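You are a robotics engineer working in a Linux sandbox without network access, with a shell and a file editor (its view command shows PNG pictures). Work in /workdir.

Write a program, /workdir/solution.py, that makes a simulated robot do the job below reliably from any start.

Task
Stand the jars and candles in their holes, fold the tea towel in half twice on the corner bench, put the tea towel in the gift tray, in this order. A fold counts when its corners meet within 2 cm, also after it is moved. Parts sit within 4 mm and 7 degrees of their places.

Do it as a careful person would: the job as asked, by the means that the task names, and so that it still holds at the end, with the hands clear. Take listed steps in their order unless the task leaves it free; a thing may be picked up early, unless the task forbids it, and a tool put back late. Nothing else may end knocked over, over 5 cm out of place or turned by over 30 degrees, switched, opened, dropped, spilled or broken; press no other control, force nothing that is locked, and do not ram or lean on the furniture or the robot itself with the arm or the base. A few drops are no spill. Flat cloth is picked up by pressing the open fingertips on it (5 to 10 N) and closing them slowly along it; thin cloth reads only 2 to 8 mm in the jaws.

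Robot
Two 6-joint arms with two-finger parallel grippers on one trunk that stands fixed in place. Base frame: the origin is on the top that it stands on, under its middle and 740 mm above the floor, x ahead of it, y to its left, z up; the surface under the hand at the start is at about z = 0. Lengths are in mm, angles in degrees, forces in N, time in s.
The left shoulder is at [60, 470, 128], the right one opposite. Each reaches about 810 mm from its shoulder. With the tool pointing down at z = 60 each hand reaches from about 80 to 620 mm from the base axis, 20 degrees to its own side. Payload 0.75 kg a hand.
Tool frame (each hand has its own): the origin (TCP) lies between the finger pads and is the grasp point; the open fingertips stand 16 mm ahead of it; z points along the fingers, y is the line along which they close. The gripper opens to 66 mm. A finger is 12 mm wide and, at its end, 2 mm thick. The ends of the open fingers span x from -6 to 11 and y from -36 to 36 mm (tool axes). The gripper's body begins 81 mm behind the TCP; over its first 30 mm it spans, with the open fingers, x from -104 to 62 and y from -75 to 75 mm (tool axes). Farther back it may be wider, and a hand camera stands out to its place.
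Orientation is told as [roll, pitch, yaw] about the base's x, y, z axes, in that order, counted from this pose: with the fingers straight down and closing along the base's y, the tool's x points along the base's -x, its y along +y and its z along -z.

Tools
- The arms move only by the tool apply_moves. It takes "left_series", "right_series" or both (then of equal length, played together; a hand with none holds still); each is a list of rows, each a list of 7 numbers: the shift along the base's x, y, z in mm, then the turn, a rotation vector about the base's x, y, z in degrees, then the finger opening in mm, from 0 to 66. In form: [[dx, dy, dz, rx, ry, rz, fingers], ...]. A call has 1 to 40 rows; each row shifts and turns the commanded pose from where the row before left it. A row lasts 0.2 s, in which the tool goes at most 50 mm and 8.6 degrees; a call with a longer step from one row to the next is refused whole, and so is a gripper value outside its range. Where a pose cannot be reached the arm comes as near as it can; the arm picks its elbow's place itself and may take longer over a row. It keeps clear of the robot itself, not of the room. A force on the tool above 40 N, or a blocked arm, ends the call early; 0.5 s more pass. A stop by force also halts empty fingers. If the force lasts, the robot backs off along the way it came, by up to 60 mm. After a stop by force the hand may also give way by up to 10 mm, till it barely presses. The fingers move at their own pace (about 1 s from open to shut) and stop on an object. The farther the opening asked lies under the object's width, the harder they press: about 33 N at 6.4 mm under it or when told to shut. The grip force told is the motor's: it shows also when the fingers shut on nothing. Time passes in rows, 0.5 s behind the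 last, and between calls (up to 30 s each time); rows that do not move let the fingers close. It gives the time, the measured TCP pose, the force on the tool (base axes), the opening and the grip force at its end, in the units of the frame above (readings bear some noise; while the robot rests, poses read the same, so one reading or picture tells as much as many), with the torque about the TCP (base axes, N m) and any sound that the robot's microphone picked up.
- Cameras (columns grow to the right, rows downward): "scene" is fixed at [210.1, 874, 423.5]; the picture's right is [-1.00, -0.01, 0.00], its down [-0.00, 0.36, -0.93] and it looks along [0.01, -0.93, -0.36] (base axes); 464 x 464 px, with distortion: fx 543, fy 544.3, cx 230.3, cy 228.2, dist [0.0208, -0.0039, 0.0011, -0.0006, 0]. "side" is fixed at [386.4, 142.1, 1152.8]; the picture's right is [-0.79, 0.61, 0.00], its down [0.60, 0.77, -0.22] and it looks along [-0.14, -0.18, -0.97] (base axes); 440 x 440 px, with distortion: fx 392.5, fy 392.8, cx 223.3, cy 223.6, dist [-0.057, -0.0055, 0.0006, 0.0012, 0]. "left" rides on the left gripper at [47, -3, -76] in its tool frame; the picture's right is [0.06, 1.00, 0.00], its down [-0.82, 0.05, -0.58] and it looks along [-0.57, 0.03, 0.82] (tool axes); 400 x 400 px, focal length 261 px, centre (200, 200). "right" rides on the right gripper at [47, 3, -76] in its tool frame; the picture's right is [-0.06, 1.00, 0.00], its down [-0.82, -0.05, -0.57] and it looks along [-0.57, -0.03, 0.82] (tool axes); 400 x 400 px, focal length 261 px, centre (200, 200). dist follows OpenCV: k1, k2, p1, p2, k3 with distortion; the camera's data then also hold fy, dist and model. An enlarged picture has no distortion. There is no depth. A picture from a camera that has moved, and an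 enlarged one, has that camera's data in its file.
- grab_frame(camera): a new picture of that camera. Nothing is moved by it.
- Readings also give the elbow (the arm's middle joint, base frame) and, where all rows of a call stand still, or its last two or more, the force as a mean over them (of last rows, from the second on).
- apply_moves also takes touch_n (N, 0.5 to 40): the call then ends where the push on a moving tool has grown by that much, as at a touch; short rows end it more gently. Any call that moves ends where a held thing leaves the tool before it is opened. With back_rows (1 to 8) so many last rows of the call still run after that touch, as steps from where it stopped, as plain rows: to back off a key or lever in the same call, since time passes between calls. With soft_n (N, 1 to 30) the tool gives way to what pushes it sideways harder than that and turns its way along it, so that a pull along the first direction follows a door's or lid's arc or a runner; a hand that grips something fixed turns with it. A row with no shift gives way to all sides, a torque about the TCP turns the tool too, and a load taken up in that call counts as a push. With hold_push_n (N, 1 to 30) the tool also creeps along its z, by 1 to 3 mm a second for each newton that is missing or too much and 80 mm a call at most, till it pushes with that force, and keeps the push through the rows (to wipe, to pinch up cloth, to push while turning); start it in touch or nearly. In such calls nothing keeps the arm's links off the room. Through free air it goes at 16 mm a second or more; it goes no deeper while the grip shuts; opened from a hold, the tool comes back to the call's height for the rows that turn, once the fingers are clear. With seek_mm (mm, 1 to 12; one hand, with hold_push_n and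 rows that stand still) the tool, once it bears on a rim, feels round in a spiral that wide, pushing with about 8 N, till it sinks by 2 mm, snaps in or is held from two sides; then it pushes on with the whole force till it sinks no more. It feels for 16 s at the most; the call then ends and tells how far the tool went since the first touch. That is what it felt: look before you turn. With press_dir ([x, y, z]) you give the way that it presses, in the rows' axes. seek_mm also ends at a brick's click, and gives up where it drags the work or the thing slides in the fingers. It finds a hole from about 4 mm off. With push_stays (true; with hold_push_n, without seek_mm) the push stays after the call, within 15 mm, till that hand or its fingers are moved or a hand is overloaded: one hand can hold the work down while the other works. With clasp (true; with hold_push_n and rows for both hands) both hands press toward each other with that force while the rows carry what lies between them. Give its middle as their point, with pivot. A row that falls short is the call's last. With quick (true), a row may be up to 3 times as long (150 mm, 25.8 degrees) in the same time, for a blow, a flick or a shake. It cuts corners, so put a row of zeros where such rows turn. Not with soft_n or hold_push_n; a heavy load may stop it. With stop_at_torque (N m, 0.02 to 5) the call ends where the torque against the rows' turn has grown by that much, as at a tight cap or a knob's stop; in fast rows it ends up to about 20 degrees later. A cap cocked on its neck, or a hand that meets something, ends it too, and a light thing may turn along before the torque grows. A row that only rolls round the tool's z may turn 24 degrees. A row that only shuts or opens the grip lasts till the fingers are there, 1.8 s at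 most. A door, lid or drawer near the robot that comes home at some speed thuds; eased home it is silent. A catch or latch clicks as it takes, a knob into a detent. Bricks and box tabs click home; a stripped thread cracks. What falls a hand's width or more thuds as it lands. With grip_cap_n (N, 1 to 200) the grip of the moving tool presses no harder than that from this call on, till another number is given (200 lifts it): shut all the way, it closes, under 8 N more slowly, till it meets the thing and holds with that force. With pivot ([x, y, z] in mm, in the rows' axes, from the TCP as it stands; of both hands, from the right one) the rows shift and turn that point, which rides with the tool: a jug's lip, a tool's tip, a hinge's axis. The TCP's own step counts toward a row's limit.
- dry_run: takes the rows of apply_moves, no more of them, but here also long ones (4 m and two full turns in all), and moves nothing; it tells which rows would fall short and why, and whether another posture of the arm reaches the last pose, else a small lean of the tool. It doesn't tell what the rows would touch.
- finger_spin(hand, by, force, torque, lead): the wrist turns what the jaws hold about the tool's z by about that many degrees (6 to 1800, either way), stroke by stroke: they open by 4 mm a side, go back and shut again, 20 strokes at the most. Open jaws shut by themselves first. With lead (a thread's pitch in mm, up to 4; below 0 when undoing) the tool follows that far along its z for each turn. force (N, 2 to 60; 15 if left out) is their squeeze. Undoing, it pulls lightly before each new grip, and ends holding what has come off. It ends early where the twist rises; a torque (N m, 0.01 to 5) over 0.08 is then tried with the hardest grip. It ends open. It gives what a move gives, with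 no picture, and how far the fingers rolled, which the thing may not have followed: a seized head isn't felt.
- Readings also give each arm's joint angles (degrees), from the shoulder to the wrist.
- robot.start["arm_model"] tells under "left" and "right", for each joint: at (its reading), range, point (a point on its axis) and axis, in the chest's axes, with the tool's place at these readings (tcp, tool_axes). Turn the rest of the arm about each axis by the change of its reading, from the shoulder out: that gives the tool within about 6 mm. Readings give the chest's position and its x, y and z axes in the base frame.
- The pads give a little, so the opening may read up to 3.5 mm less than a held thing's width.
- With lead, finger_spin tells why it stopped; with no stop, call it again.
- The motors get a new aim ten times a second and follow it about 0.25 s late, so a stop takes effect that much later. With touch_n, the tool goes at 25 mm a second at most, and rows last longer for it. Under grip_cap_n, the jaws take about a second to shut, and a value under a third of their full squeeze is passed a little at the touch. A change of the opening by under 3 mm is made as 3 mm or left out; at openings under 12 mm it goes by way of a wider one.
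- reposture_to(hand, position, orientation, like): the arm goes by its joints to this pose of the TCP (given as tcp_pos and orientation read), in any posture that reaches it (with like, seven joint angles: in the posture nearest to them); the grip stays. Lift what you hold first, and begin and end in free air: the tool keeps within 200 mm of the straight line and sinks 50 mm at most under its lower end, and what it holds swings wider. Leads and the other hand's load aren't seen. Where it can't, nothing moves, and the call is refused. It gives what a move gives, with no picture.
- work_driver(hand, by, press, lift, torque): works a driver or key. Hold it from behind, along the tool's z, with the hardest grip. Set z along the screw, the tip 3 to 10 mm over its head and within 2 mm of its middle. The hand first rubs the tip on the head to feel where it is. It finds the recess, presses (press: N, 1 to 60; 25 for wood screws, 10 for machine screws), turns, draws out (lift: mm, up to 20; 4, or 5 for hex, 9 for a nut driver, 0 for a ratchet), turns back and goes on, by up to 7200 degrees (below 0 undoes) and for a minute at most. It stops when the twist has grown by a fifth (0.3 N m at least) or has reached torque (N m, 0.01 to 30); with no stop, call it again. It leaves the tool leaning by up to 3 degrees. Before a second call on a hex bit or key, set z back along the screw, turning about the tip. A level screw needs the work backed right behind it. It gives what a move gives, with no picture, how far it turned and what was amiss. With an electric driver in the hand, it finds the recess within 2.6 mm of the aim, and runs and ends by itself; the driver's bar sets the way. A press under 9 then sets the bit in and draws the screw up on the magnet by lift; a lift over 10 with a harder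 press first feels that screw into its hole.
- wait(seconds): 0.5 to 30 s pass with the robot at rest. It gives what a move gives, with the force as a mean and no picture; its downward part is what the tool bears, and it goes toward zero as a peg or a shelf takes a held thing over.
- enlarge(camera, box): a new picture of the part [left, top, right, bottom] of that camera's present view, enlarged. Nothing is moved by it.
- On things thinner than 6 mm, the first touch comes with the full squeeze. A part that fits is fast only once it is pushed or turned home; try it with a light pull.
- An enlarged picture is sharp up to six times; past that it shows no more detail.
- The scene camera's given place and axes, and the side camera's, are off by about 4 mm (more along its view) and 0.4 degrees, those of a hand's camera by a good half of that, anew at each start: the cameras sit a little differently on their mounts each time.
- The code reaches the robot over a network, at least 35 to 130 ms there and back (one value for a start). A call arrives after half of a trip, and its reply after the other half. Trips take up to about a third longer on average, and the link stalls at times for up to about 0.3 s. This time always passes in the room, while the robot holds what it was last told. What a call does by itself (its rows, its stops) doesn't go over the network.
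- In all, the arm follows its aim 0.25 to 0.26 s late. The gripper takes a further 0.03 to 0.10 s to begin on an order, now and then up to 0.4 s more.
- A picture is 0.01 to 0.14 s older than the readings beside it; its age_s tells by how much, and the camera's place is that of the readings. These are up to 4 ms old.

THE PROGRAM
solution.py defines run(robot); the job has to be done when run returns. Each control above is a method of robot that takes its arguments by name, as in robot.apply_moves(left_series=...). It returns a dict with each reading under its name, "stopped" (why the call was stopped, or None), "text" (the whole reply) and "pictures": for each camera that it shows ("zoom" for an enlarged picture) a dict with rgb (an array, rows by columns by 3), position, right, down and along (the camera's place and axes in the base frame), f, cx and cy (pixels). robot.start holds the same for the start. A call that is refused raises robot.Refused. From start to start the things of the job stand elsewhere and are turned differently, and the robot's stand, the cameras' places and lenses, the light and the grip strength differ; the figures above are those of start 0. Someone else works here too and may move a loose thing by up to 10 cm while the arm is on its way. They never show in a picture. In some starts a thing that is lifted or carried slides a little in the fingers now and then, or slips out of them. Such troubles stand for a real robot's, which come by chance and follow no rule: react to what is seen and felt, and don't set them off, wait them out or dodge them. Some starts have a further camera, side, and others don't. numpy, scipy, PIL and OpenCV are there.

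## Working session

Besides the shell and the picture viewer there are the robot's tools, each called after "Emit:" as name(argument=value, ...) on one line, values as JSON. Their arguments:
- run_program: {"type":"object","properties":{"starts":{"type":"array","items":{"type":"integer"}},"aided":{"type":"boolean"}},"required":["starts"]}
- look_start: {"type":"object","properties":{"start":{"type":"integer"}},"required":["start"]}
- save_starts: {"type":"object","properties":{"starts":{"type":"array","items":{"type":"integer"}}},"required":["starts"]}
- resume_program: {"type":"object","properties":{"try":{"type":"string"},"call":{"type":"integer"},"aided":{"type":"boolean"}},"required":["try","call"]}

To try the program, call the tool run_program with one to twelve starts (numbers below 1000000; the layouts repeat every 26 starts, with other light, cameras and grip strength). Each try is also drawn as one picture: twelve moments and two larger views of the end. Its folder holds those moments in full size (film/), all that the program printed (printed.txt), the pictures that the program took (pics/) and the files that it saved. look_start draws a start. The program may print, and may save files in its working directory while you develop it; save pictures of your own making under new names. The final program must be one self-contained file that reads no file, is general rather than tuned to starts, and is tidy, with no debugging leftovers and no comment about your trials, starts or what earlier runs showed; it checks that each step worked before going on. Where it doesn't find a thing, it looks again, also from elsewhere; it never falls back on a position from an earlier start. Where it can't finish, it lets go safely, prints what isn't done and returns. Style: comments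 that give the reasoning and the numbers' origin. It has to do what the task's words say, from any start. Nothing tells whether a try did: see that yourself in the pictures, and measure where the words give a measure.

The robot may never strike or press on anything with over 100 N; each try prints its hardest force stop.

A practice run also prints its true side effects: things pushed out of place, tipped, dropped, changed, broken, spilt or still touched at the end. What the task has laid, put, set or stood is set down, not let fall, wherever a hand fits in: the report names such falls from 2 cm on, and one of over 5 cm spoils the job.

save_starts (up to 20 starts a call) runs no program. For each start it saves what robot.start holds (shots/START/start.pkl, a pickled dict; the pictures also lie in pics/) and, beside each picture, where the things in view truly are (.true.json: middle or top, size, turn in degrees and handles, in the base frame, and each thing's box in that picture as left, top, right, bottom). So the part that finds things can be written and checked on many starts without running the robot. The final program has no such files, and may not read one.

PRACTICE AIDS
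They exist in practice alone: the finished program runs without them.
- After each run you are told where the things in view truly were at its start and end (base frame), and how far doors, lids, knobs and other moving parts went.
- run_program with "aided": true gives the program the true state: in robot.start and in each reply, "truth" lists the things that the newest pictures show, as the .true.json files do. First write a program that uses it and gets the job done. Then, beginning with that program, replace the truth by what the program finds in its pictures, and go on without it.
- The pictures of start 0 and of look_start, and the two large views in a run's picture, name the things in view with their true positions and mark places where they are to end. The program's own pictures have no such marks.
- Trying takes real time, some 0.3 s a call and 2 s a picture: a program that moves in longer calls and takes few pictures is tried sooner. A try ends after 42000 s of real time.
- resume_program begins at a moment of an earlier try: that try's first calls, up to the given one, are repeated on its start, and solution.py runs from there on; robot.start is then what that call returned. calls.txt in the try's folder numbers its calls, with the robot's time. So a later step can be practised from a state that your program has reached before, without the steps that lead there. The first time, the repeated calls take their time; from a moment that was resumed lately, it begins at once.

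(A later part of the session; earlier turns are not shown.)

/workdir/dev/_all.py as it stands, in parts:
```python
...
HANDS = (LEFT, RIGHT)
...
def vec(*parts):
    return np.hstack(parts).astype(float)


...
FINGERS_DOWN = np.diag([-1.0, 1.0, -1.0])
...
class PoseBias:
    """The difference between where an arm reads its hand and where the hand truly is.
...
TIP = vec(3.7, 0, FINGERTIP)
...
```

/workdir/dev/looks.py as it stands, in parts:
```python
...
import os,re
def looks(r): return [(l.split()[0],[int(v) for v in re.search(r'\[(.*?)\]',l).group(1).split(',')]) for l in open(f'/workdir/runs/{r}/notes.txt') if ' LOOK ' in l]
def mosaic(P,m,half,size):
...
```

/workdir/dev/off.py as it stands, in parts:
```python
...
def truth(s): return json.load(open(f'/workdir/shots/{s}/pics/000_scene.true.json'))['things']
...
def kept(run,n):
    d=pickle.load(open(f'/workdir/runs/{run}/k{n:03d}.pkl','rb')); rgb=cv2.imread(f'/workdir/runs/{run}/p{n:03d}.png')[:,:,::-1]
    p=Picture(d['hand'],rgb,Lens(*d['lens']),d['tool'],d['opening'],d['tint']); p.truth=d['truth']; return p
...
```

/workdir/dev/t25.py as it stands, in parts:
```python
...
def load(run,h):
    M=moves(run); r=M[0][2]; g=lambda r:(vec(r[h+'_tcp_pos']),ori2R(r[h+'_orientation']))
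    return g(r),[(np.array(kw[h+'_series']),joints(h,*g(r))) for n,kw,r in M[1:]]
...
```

View /workdir/viz/a.png

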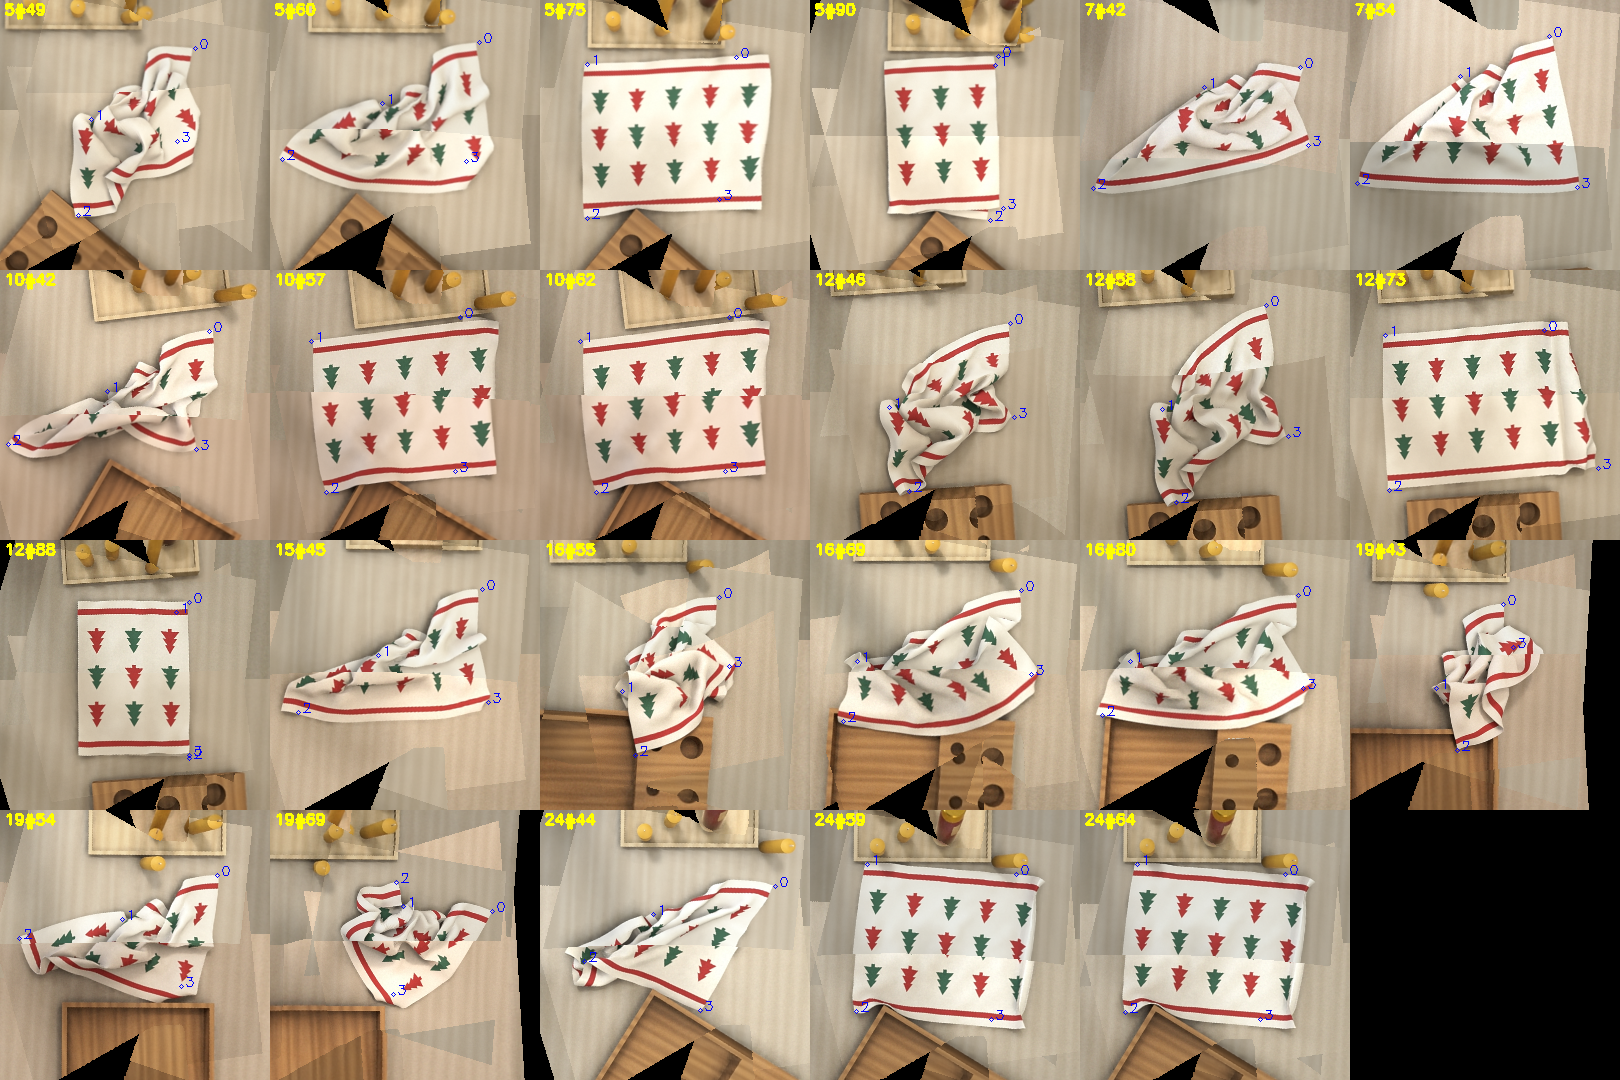

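```bash
cd /workdir; sed -n '/^#55 /,/^#66 /p' runs/087_start7/log.txt | cut -c1-260; grep "pinch" runs/087_start{7,15,16,10,24,5,12}/notes.txt | sed 's/.*start//; s/notes.txt//'; cd dev; python3 - <<'EOF'
from looks import *
for call,ns in looks('087_start10'):
    p=kept('087_start10',ns[-1]); print(call,[(t['name'],t.get('middle'),t.get('turn')) for t in p.truth if t['name']=='gift tray'][:1])
EOF
```

```text
#55 t=116.5 apply left_s=22 right_=22 l [444.7, 144.7, 65.9] [2.0, -10.4, -75.6] F[1.6, 0.4, 3.2] o44.0 g0.1 | r [463.1, -76.6, 71.7] [2.5, -14.2, 86.0] F[2.5, 1.5, 2.0] o44.0 g0.1
#56 t=117.7 apply left_s=3 right_=3 l [443.1, 142.0, 31.3] [1.4, -10.8, -76.0] F[0.5, -0.4, 2.2] o44.0 g0.0 | r [462.1, -74.6, 35.2] [2.9, -14.2, 85.6] F[2.3, 0.8, 1.9] o44.0 g0.1
#57 t=119.0 apply left_s=4 right_=4 l [444.4, 141.2, 18.1] [1.7, -11.8, -76.0] F[0.7, -0.3, 14.5] o44.2 g0.8 | r [462.6, -71.9, 23.1] [3.0, -15.0, 85.5] F[1.2, 0.5, 7.1] o44.0 g0.1
#58 t=120.2 apply left_s=3 right_=3 hold_p=8 l [444.2, 141.3, 18.2] [1.7, -11.9, -75.9] F[3.5, -2.8, 11.0] o44.1 g0.7 | r [462.6, -71.9, 23.0] [3.0, -15.1, 85.4] F[0.9, -0.2, 11.2] o44.0 g0.0
#59 t=128.0 apply left_s=9 right_=9 hold_p=8 l [441.2, 139.8, 18.4] [1.7, -11.9, -75.8] F[1.2, -3.7, 10.6] o0.7 g1.1 | r [463.1, -70.7, 23.0] [2.8, -15.5, 85.5] F[-0.8, -0.5, 10.4] o3.4 g5.6
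#60 t=129.4 apply left_s=1 right_=1 l [444.9, 144.7, 18.5] [1.9, -11.5, -75.6] F[1.7, 0.0, 6.7] o43.8 g0.1 | r [466.1, -72.3, 23.2] [2.5, -15.5, 84.9] F[4.5, 2.1, 11.6] o43.0 g0.0
#61 t=130.8 apply left_s=4 right_=4 l [439.8, 147.3, 63.7] [0.0, -9.4, -75.5] F[0.1, 0.4, -2.8] o44.1 g0.1 | r [459.7, -77.9, 55.9] [5.4, -12.4, 84.3] F[-1.6, -1.1, -2.7] o43.5 g0.2
#62 t=133.2 apply left_s=9 l [468.4, 136.7, 66.3] [1.8, -0.1, -38.6] F[1.4, -1.7, 2.5] o44.1 g0.1
#63 t=134.4 apply left_s=3 l [468.8, 136.3, 31.8] [1.8, -0.1, -38.8] F[0.6, -0.8, 2.5] o44.1 g0.1
#64 t=135.8 apply left_s=4 l [469.4, 136.6, 16.8] [1.7, -0.3, -38.5] F[0.7, -1.2, 10.8] o44.1 g0.1
#65 t=136.9 apply left_s=3 hold_p=8 l [469.5, 136.6, 16.9] [1.7, -0.3, -38.5] F[-2.6, 0.2, 8.7] o44.1 g0.1
#66 t=140.9 apply left_s=9 hold_p=8 l [473.6, 138.7, 16.8] [1.9, -0.7, -38.2] F[0.4, 0.8, 8.5] o0.0 g25.4
7/:#59 t128 pinch {l:[(445,142,16),], r:[(465,-78,16),]} -> False open 0.7 3.4
7/:#66 t141 pinch {l:[(472,135,16),]} -> False open 0.0 43.5
7/:#73 t160 pinch {l:[(185,-64,16),]} -> True open 2.8 43.5
15/:#50 t102 pinch {l:[(435,83,16),], r:[(437,-92,16),]} -> False open 2.3 0.0
15/:#57 t118 pinch {l:[(461,78,16),]} -> False open 0.0 43.9
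15/:#64 t143 pinch {l:[(175,-80,16),]} -> True open 3.4 43.9
16/:#86 t162 pinch {l:[(477,146,16),]} -> False open 0.0 66.1
16/:#93 t176 pinch {l:[(192,5,16),]} -> True open 9.3 66.1
10/:#47 t106 pinch {l:[(423,202,16),], r:[(389,52,16),]} -> True open 2.7 3.1
24/:#49 t110 pinch {l:[(400,158,16),], r:[(291,-4,16),]} -> True open 3.5 2.4
5/:#65 t132 pinch {l:[(448,182,16),], r:[(464,-24,16),]} -> True open 2.2 2.9
5/:#80 t171 pinch {l:[(389,197,16),], r:[(395,-29,16),]} -> True open 2.9 2.9
12/:#63 t137 pinch {l:[(408,228,16),], r:[(466,49,16),]} -> True open 2.8 3.8
12/:#78 t177 pinch {l:[(371,217,16),], r:[(387,-9,16),]} -> True open 2.8 2.8
#31 [('gift tray', None, None)]
#42 [('gift tray', None, None)]
#57 [('gift tray', None, None)]
#62 [('gift tray', None, None)]
```

View /workdir/runs/087_start7/film.png

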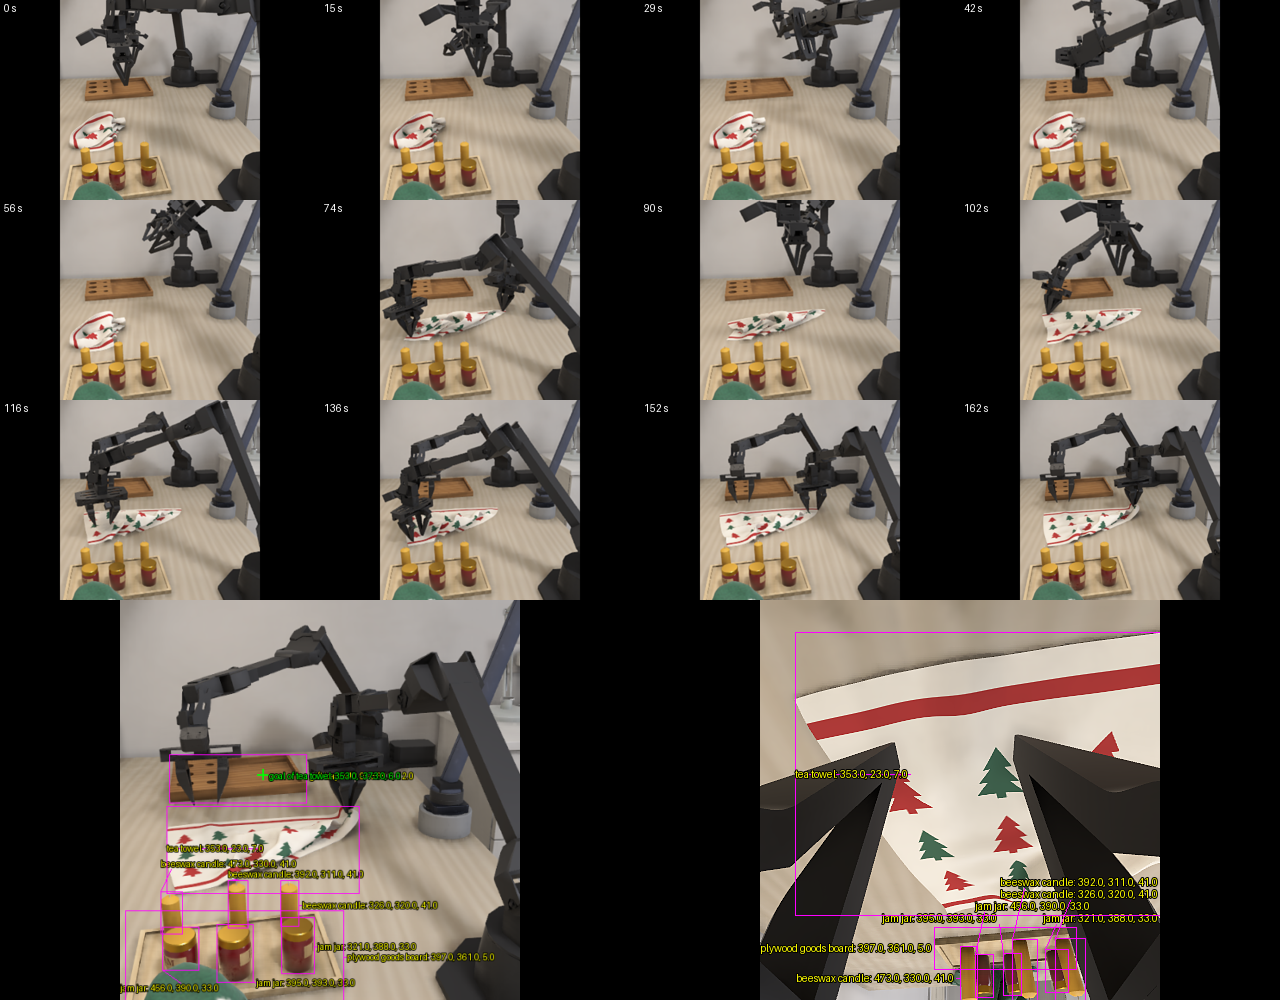

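```bash
cd /workdir/dev; cat > t61.py <<'EOF'
from looks import *
import sys
def moves(r):
    f=open(f'/workdir/runs/{r}/moves.pkl','rb'); out=[]
    while True:
        try: out.append(pickle.load(f))
        except EOFError: return out
def true_pose(r,h,rep,terms):
    bias=PoseBias(h); bias.terms=terms[h]
    return bias.true_pose(vec(rep[h+'_tcp_pos']),Rotation.from_euler('xyz',rep[h+'_orientation'],degrees=True).as_matrix()@FINGERS_DOWN)
if __name__=='__main__':
  for r in sorted(sum([glob.glob(f'/workdir/runs/{k}_start*') for k in sys.argv[1:]],[])):
    r=os.path.basename(r); terms=pickle.load(open(f'/workdir/runs/{r}/cal.pkl','rb'))[4]; M=moves(r)
    for i,(n,kw,rep) in enumerate(M):
        if kw.get('hold_push_n')==8:
            for h in HANDS:
                rows=kw.get(h+'_series')
                if rows and rows[-1][6]==0 and rows[0][6]>30:
                    P=[true_pose(r,h,M[k][2],terms) for k in (i-3,i-2,i-1,i)]
                    tipz=[(p+A@TIP)[2] for p,A in P]; sl=(P[3][0]-P[2][0])@P[2][1][:,1]
                    print(r,h[0],(P[2][0][:2]).round(),'dz',np.round([44*A[2,1] for p,A in P],2),'z',np.round(tipz[1:],1),'slid %.1f'%sl,'F',M[i-2][2][h+'_wrist_force'][2],M[i-1][2][h+'_wrist_force'][2],'->',rep[h+'_opening'],'FAIL'*(rep[h+'_opening']<1))
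EOF
python3 t61.py 085 086 087
```

```text
085_start1 l [432.  91.] dz [0.1  0.07 0.15 0.23] z [2.8 2.7 2.7] slid -3.6 F 6.4 9.0 -> 3.3 
085_start1 r [ 428. -105.] dz [0.11 0.09 0.16 0.01] z [3.  2.9 2.6] slid 0.2 F 9.7 13.3 -> 3.0 
085_start1 l [241. 114.] dz [-0.23  0.19  0.19  0.48] z [2.4 2.4 2.6] slid -0.3 F 12.8 11.1 -> 4.1 
085_start1 r [ 217. -110.] dz [-0.1  -0.06 -0.06  0.16] z [2.3 2.4 2.1] slid 1.6 F 18.6 8.6 -> 3.0 
085_start7 l [463. 142.] dz [-0.01  0.22  0.22  0.2 ] z [3.6 3.5 3.7] slid -0.7 F 8.0 10.9 -> 0.0 FAIL
085_start7 r [429. -38.] dz [-0.37  0.1   0.16  0.15] z [5.  4.9 4.9] slid 0.5 F 6.9 10.0 -> 2.5 
085_start7 l [282. 130.] dz [-0.16  0.23  0.23  0.3 ] z [2.7 2.8 2.9] slid 0.5 F 16.3 9.7 -> 3.5 
085_start7 r [272. -92.] dz [-0.12 -0.02 -0.02  0.12] z [4.4 4.4 4.5] slid 0.4 F 13.3 10.9 -> 2.7 
086_start12 l [430. 238.] dz [ 0.56  0.08  0.23 -0.  ] z [0.5 0.2 0.3] slid -1.1 F 3.9 10.9 -> 2.8 
086_start12 r [454.  58.] dz [ 0.68 -0.44 -0.56 -1.55] z [6.6 6.8 6.6] slid -3.6 F 7.8 4.5 -> 2.8 
086_start12 l [394. 231.] dz [0.42 0.51 0.59 0.67] z [1.  0.8 1.2] slid 1.4 F 6.8 8.5 -> 2.8 
086_start12 r [437.   7.] dz [ 0.06 -0.02 -0.02 -0.58] z [3.1 3.2 3. ] slid -0.7 F 10.3 9.2 -> 3.1 
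086_start12 l [399. 231.] dz [-0.14  0.28  0.35  0.65] z [1.  0.7 0.8] slid 1.5 F 6.5 10.5 -> 2.4 
086_start12 r [405.   8.] dz [ 0.08 -0.16 -0.16 -0.08] z [4.9 5.  4.9] slid 4.4 F 13.5 10.8 -> 2.4 
086_start12 l [404. 228.] dz [-0.21  0.31  0.54  0.69] z [1.2 1.1 1. ] slid 0.3 F 7.1 9.4 -> 3.1 
086_start12 r [408.   0.] dz [-0.06 -0.07 -0.15 -0.39] z [5.  4.7 4.9] slid -1.5 F 6.3 8.8 -> 2.4 
086_start12 l [402. 235.] dz [0.02 0.3  0.3  0.45] z [1.1 1.  0.8] slid 0.6 F 11.5 11.6 -> 3.1 
086_start12 r [430.   2.] dz [ 0.2  -0.21 -0.21 -0.54] z [4.5 4.4 6.3] slid -0.1 F 7.0 7.6 -> 7.0 
086_start15 l [447.  84.] dz [ 0.13 -0.07 -0.15 -0.01] z [1.9 1.8 2.1] slid 0.7 F 10.9 11.5 -> 2.3 
086_start15 r [424. -96.] dz [ 0.44 -0.18 -0.19 -0.42] z [6.6 6.6 5.9] slid 0.7 F 10.7 11.6 -> 0.0 FAIL
086_start15 l [446.  85.] dz [-0.05  0.15  0.15  0.2 ] z [2.1 2.  2.4] slid -0.4 F 10.9 10.7 -> 2.9 
086_start15 r [ 425. -102.] dz [-0.1  -0.19 -0.13 -0.36] z [7.1 7.  6.9] slid -1.5 F 11.1 10.2 -> 2.7 
086_start15 l [267.  94.] dz [-0.12  0.23  0.23  0.59] z [1.7 1.6 1.6] slid 0.1 F 8.0 11.1 -> 2.5 
086_start15 r [ 224. -136.] dz [-0.15 -0.09 -0.02  0.14] z [6.7 6.8 6.2] slid 0.1 F 19.0 7.6 -> 3.1 
086_start15 l [267. 160.] dz [0.12 0.19 0.19 0.1 ] z [1.4 1.4 1.4] slid -1.4 F 9.9 11.8 -> 2.7 
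086_start15 r [222. -63.] dz [0.06 0.1  0.09 0.1 ] z [7.1 7.2 6.8] slid -0.7 F 17.4 9.0 -> 2.9 
086_start15 l [237. 107.] dz [-0.05  0.29  0.28  0.27] z [2.  1.6 1.7] slid -2.5 F 6.4 11.0 -> 10.5 
086_start15 r [ 224. -118.] dz [-0.22 -0.47 -0.32  0.07] z [7.  7.1 6.5] slid 1.4 F 17.0 9.1 -> 10.1 
086_start7 l [456. 189.] dz [-0.08  0.24  0.31  0.53] z [2.7 2.7 2.9] slid 0.4 F 7.9 10.4 -> 2.9 
086_start7 r [340.  14.] dz [ 0.01 -0.43 -0.43 -0.29] z [4.5 4.5 4.3] slid 1.6 F 15.3 12.8 -> 2.7 
086_start7 l [231.  41.] dz [-0.29 -0.12 -0.12 -0.05] z [2.3 2.2 2. ] slid -1.1 F 11.0 11.0 -> 2.4 
086_start7 r [ 335. -161.] dz [-0.22 -0.23 -0.23 -0.31] z [3.9 3.9 3.5] slid 0.2 F 13.1 12.7 -> 2.4 
087_start10 l [424. 199.] dz [-0.04 -0.05 -0.13  0.03] z [5.  4.8 4.3] slid 0.6 F 11.4 12.8 -> 2.7 
087_start10 r [389.  54.] dz [0.03 0.09 0.09 0.02] z [3.1 3.  2.9] slid -3.6 F 8.3 8.7 -> 3.1 
087_start12 l [410. 225.] dz [0.33 0.17 0.32 0.09] z [ 1.4  0.  -0. ] slid -2.5 F 1.6 12.8 -> 2.8 
087_start12 r [469.  55.] dz [ 0.19 -0.18 -0.26 -0.42] z [12.1  5.7  5.5] slid 0.6 F 0.8 2.4 -> 3.8 
087_start12 l [372. 217.] dz [0.2  0.21 0.13 0.29] z [0.7 0.5 0.4] slid 1.3 F 8.8 12.0 -> 2.8 
087_start12 r [387.  -8.] dz [ 0.14 -0.09 -0.02 -0.25] z [3.1 3.  3.2] slid -0.7 F 10.6 12.2 -> 2.8 
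087_start15 l [434.  82.] dz [-0.05  0.09  0.09  0.  ] z [2.2 2.1 2.4] slid -0.1 F 7.9 11.7 -> 2.3 
087_start15 r [439. -91.] dz [ 0.3  -0.27 -0.35 -0.8 ] z [7.1 7.1 6.3] slid -1.1 F 8.1 8.8 -> 0.0 FAIL
087_start15 l [462.  76.] dz [-0.07  0.08  0.14  0.21] z [1.1 0.4 0.4] slid 2.1 F 1.4 12.2 -> 0.0 FAIL
087_start15 l [175. -83.] dz [-0.09  0.03  0.08  0.2 ] z [-0.  -0.2  0. ] slid 3.8 F -0.8 5.1 -> 3.4 
087_start16 l [479. 145.] dz [-0.06 -0.09 -0.1  -0.17] z [2.4 2.3 2.5] slid -3.0 F 10.6 12.7 -> 0.0 FAIL
087_start16 l [192.   6.] dz [-0.08 -0.1  -0.1   0.28] z [0.7 0.7 0.6] slid 4.9 F 14.4 10.8 -> 9.3 
087_start19 l [505. 108.] dz [-0.92 -0.21 -0.29 -0.36] z [5.7 5.5 5.7] slid -1.9 F 5.3 8.9 -> 6.5 
087_start24 l [400. 157.] dz [-0.15 -0.02 -0.02  0.1 ] z [1.8 1.8 2. ] slid -0.5 F 11.7 10.1 -> 3.5 
087_start24 r [293.  -4.] dz [ 0.02  0.01  0.01 -0.06] z [1.9 1.9 2. ] slid -2.0 F 13.4 10.8 -> 2.4 
087_start5 l [450. 179.] dz [-0.1   0.01  0.17 -0.06] z [-0.4 -1.7 -1.2] slid -2.1 F 2.9 12.2 -> 2.2 
087_start5 r [466. -22.] dz [ 0.2  -0.33 -0.33 -0.48] z [5.4 5.4 5. ] slid 0.0 F 14.8 12.4 -> 2.9 
087_start5 l [389. 196.] dz [-0.15 -0.05  0.02  0.25] z [-0.1 -0.4 -0.5] slid 0.3 F 3.9 11.7 -> 2.9 
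087_start5 r [396. -27.] dz [-0.04 -0.26 -0.19 -0.05] z [4.9 4.8 4.7] slid 0.8 F 8.8 11.1 -> 2.9 
087_start7 l [446. 140.] dz [-0.16  0.06  0.06  0.05] z [3.5 3.6 3.8] slid -3.3 F 14.5 11.0 -> 0.7 FAIL
087_start7 r [465. -75.] dz [-0.03  0.03  0.02 -0.14] z [3.8 3.7 3.7] slid -0.5 F 7.1 11.2 -> 3.4 
087_start7 l [471. 135.] dz [ 0.04 -0.02 -0.02  0.13] z [2.3 2.4 2.3] slid 4.1 F 10.8 8.7 -> 0.0 FAIL
087_start7 l [186. -67.] dz [0.01 0.03 0.02 0.02] z [1.3 0.6 0.6] slid -0.3 F 2.3 14.1 -> 2.8 
```

```bash
cd /workdir/dev; python3 - <<'EOF'
from looks import *
for r in ('087_start10','087_start24'):
  for call,ns in looks(r):
    p=kept(r,ns[-1]); print(call,[{k:v for k,v in t.items() if k in('centre','middle','yaw','turn','yaw_deg')} for t in p.truth if t['name']=='gift tray'][:1])
print(p.truth[0].keys())
EOF
sed -n '/^#32 /,/^#38 /p' ../runs/087_start10/log.txt | cut -c1-230; cat ../src/15_bias.py; sed -n '/^class Survey/,$p' ../src/40_tray.py; cat ../src/50_survey.py
```

```text
#31 [{'centre': [358.0, -174.0, 12.0], 'yaw': 144.0}]
#42 [{'centre': [341.0, -185.0, 12.0], 'yaw': 150.0}]
#57 [{'centre': [341.0, -185.0, 12.0], 'yaw': 150.0}]
#62 [{'centre': [341.0, -185.0, 12.0], 'yaw': 150.0}]
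#31 [{'centre': [325.0, -204.0, 12.0], 'yaw': -122.0}]
#44 [{'centre': [325.0, -204.0, 12.0], 'yaw': -122.0}]
#59 [{'centre': [325.0, -206.0, 12.0], 'yaw': -121.0}]
#64 [{'centre': [325.0, -206.0, 12.0], 'yaw': -121.0}]
dict_keys(['name', 'centre', 'size', 'yaw', 'tilt', 'foot_top_z'])
#32 t=68.2 apply left_s=39 right_=39 l [434.8, 182.9, 65.6] [-0.5, -4.1, 58.7] F[0.5, -0.6, 2.4] o0.0 g24.0 | r [425.2, 6.4, 69.8] [-0.8, -14.5, 59.9] F[1.3, 0.5, 1.5] o0.0 g24.2
#33 t=69.4 apply left_s=3 right_=3 l [432.7, 179.3, 30.4] [-0.9, -3.9, 58.3] F[1.0, -0.9, 2.9] o0.0 g24.5 | r [422.4, 3.7, 30.0] [-0.6, -14.1, 59.2] F[0.9, 1.1, 2.4] o0.0 g24.5
#34 t=70.8 apply left_s=4 right_=4 l [433.6, 178.7, 17.3] [-0.8, -3.9, 58.2] F[-0.3, -1.1, 12.3] o0.0 g24.3 | r [422.1, 6.5, 18.6] [0.0, -14.7, 58.9] F[0.7, 0.9, 6.8] o0.0 g23.5
#35 t=71.8 apply left_s=2 right_=2 hold_p=3 l [433.5, 178.8, 17.3] [-0.8, -3.9, 58.2] F[-1.0, -0.7, 7.6] o0.0 g23.8 | r [422.1, 6.4, 18.5] [0.0, -14.7, 58.9] F[-0.4, -1.8, 8.1] o0.0 g23.9
#36 t=77.2 apply left_s=24 right_=24 hold_p=3 l [488.8, 221.6, 17.4] [-0.7, -3.9, 58.1] F[-6.8, 2.6, 5.1] o0.0 g24.4 | r [148.5, 46.2, 18.5] [-0.4, -14.6, 58.9] F[3.0, 4.0, 5.8] o0.0 g24.1
#37 t=78.5 apply left_s=4 right_=4 l [487.8, 226.4, 60.4] [2.3, -4.1, 58.2] F[0.0, -0.4, -2.6] o0.0 g24.5 | r [142.0, 38.7, 68.7] [-1.3, -12.2, 59.0] F[-0.2, -0.1, -3.2] o0.0 g24.4
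#38 t=87.0 apply left_s=39 right_=39 l [276.2, 240.4, 299.1] [6.7, 47.2, 169.3] F[-0.5, 3.5, -2.5] o65.7 g0.1 | r [278.6, 20.1, 301.6] [-8.7, 44.5, -172.5] F[-1.3, -7.2, -3.9] o66.1 g0.1


# ---------------------------------------------------------------- the arms' hidden errors

def cross_matrix(v):
    return np.cross(np.eye(3), v)


class PoseBias:
    """The difference between where an arm reads its hand and where the hand truly is.

    Each link, and the arm's foot, may sit a little turned and shifted. That gives 63 terms:
    21 that turn the hand, 21 that shift it and 21 that shift it through the links' levers."""

    SPREAD = vec([1.1] * 21, [1.8] * 21, [0.3] * 21)

    def __init__(self, hand):
        self.hand = hand
        self.terms = np.zeros(len(self.SPREAD))

    def effect(self, place, axes):
        """The matrix that takes the terms to the hand's turn and shift at this pose."""
        frames, elbow, wrist, tcp = links(self.hand, joints(self.hand, place, axes))
        frames = [np.eye(3)] + frames
        pivots = [SHOULDER[self.hand]] * 3 + [elbow] + [wrist] * 3
        levers = [np.radians(cross_matrix(pivot - tcp)) @ frame for pivot, frame in zip(pivots, frames)]
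        none = np.zeros((3, 21))
        return np.block([[np.hstack(frames), none, none], [none, np.hstack(frames), np.hstack(levers)]])

    def true_pose(self, place, axes):
        error = self.effect(place, axes) @ self.terms
        return place + error[3:], turn(error[:3]) @ axes

    def read_pose(self, place, axes):
        pose = place, axes
        for _ in range(2):
            error = self.effect(*pose) @ self.terms
            pose = place - error[3:], turn(-error[:3]) @ axes
        return pose
class Survey:
    """A Kalman filter over both arms' hidden errors and the tray's pose, fed by views of the tray."""

    # What the model of the arms leaves unexplained in one view: degrees, then mm.
    VIEW_NOISE = np.diag(vec([0.15] * 3, [0.6] * 3) ** 2)

    def __init__(self, body):
        self.bias = {hand: body.arm[hand].bias for hand in HANDS}
        self.tray = None
        self.covariance = np.diag(vec(PoseBias.SPREAD, PoseBias.SPREAD, 0, 0, 0) ** 2)

    def loosen_tray(self, shift, yaw):
        self.covariance[-3:, -3:] += np.diag(vec(shift, shift, yaw) ** 2)

    def restart_tray(self, pose):
        self.tray = Tray(pose)
        self.covariance[-3:], self.covariance[:, -3:] = 0, 0
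        self.loosen_tray(60, 20)

    def slopes(self, picture):
        """How the camera's pose, taken relative to the tray, follows the filter's state."""
        size = len(PoseBias.SPREAD)
        effect = self.bias[picture.hand].effect(*picture.read_pose)
        effect[3:] += np.radians(cross_matrix(picture.tool[0] - picture.lens.place)) @ effect[:3]
        slopes = np.zeros((6, len(self.covariance)))
        first = HANDS.index(picture.hand) * size
        slopes[:, first:first + size] = effect
        slopes[3:5, -3:-1] = -np.eye(2)
        slopes[:, -1] = -vec(UP, np.radians(np.cross(UP, picture.lens.place - vec(self.tray.pose[:2], 0))))
        return slopes

    def doubt(self, picture):
        slopes = self.slopes(picture)
        return slopes @ self.covariance @ slopes.T + self.VIEW_NOISE

    def surprise(self, picture, change, information):
        return float(change @ np.linalg.solve(self.doubt(picture) + self.noise(information), change))

    @staticmethod
    def noise(information):
        # Neighbouring edge points err together, so they are worth less than their number.
        return np.linalg.inv(information / 3 + np.diag(1 / vec([8] * 3, [80] * 3) ** 2))

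    def learn(self, picture, change, information):
        slopes = self.slopes(picture)
        gain = self.covariance @ slopes.T @ np.linalg.inv(self.doubt(picture) + self.noise(information))
        self.covariance -= gain @ slopes @ self.covariance
        self.covariance = (self.covariance + self.covariance.T) / 2
        step = gain @ change
        for hand, terms in zip(HANDS, np.split(step[:-3], 2)):
            self.bias[hand].terms += terms
        self.tray.pose += step[-3:]


# ---------------------------------------------------------------- finding the tray and the arms' errors

# Places of the camera, and rolls of the wrist, from which each hand looks at the tray. They
# spread over the postures in which the hand will work.
SURVEY_VIEWS = {
    RIGHT: [((330, -330, 300), 80), ((250, -230, 260), 0), ((330, -200, 300), -80), ((240, -120, 300), -130)],
    LEFT: [((300, 180, 330), -100), ((380, 60, 300), -50), ((270, 30, 220), 0), ((380, 60, 300), 60),
           ((280, 160, 300), 110)]}
OVERVIEWS = [((270, -330, 380), 0), ((250, -200, 380), 0), ((270, -450, 380), 0), ((330, -300, 330), -40)]


def view_pose(hand, eye, target, roll):
    """The reachable way of looking at `target` from near `eye` with the wrist nearest to `roll`."""
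    for pull in (0, 0.15, 0.3, 0.5):
        nearer = eye + pull * vec((target - eye)[:2], 0)
        poses = [looking_at(hand, nearer, target, facing) for facing in range(0, 360, 10)]
        poses = [pose for pose in poses if joint_margin(hand, *pose) > 3]
        if poses:
            return min(poses, key=lambda pose: abs(joints(hand, *pose)[5] - roll))
    return None


def locate_tray(body, eyes):
    for place, yaw in OVERVIEWS:
        body.travel({RIGHT: (vec(place), tool_axes(yaw))}, opening=66)
        picture = eyes.look(RIGHT)
        if eyes.tint[RIGHT] is None:
            eyes.tint[RIGHT] = picture.tint
        if eyes.find_tray(picture):
            return
    raise Trouble("the gift tray is not to be seen")


def survey_arms(body, eyes):
    body.park([LEFT], opening=66)
    eyes.tint[LEFT] = eyes.look(LEFT).tint
    locate_tray(body, eyes)
    for hand in (RIGHT, LEFT):
        for eye, roll in SURVEY_VIEWS[hand]:
            pose = view_pose(hand, vec(eye), vec(eyes.tray.pose[:2], TRAY_TOP), roll)
            if pose is not None:
                body.travel({hand: pose})
                eyes.track_tray(eyes.look_at_tray(hand))
        body.park([hand])
```

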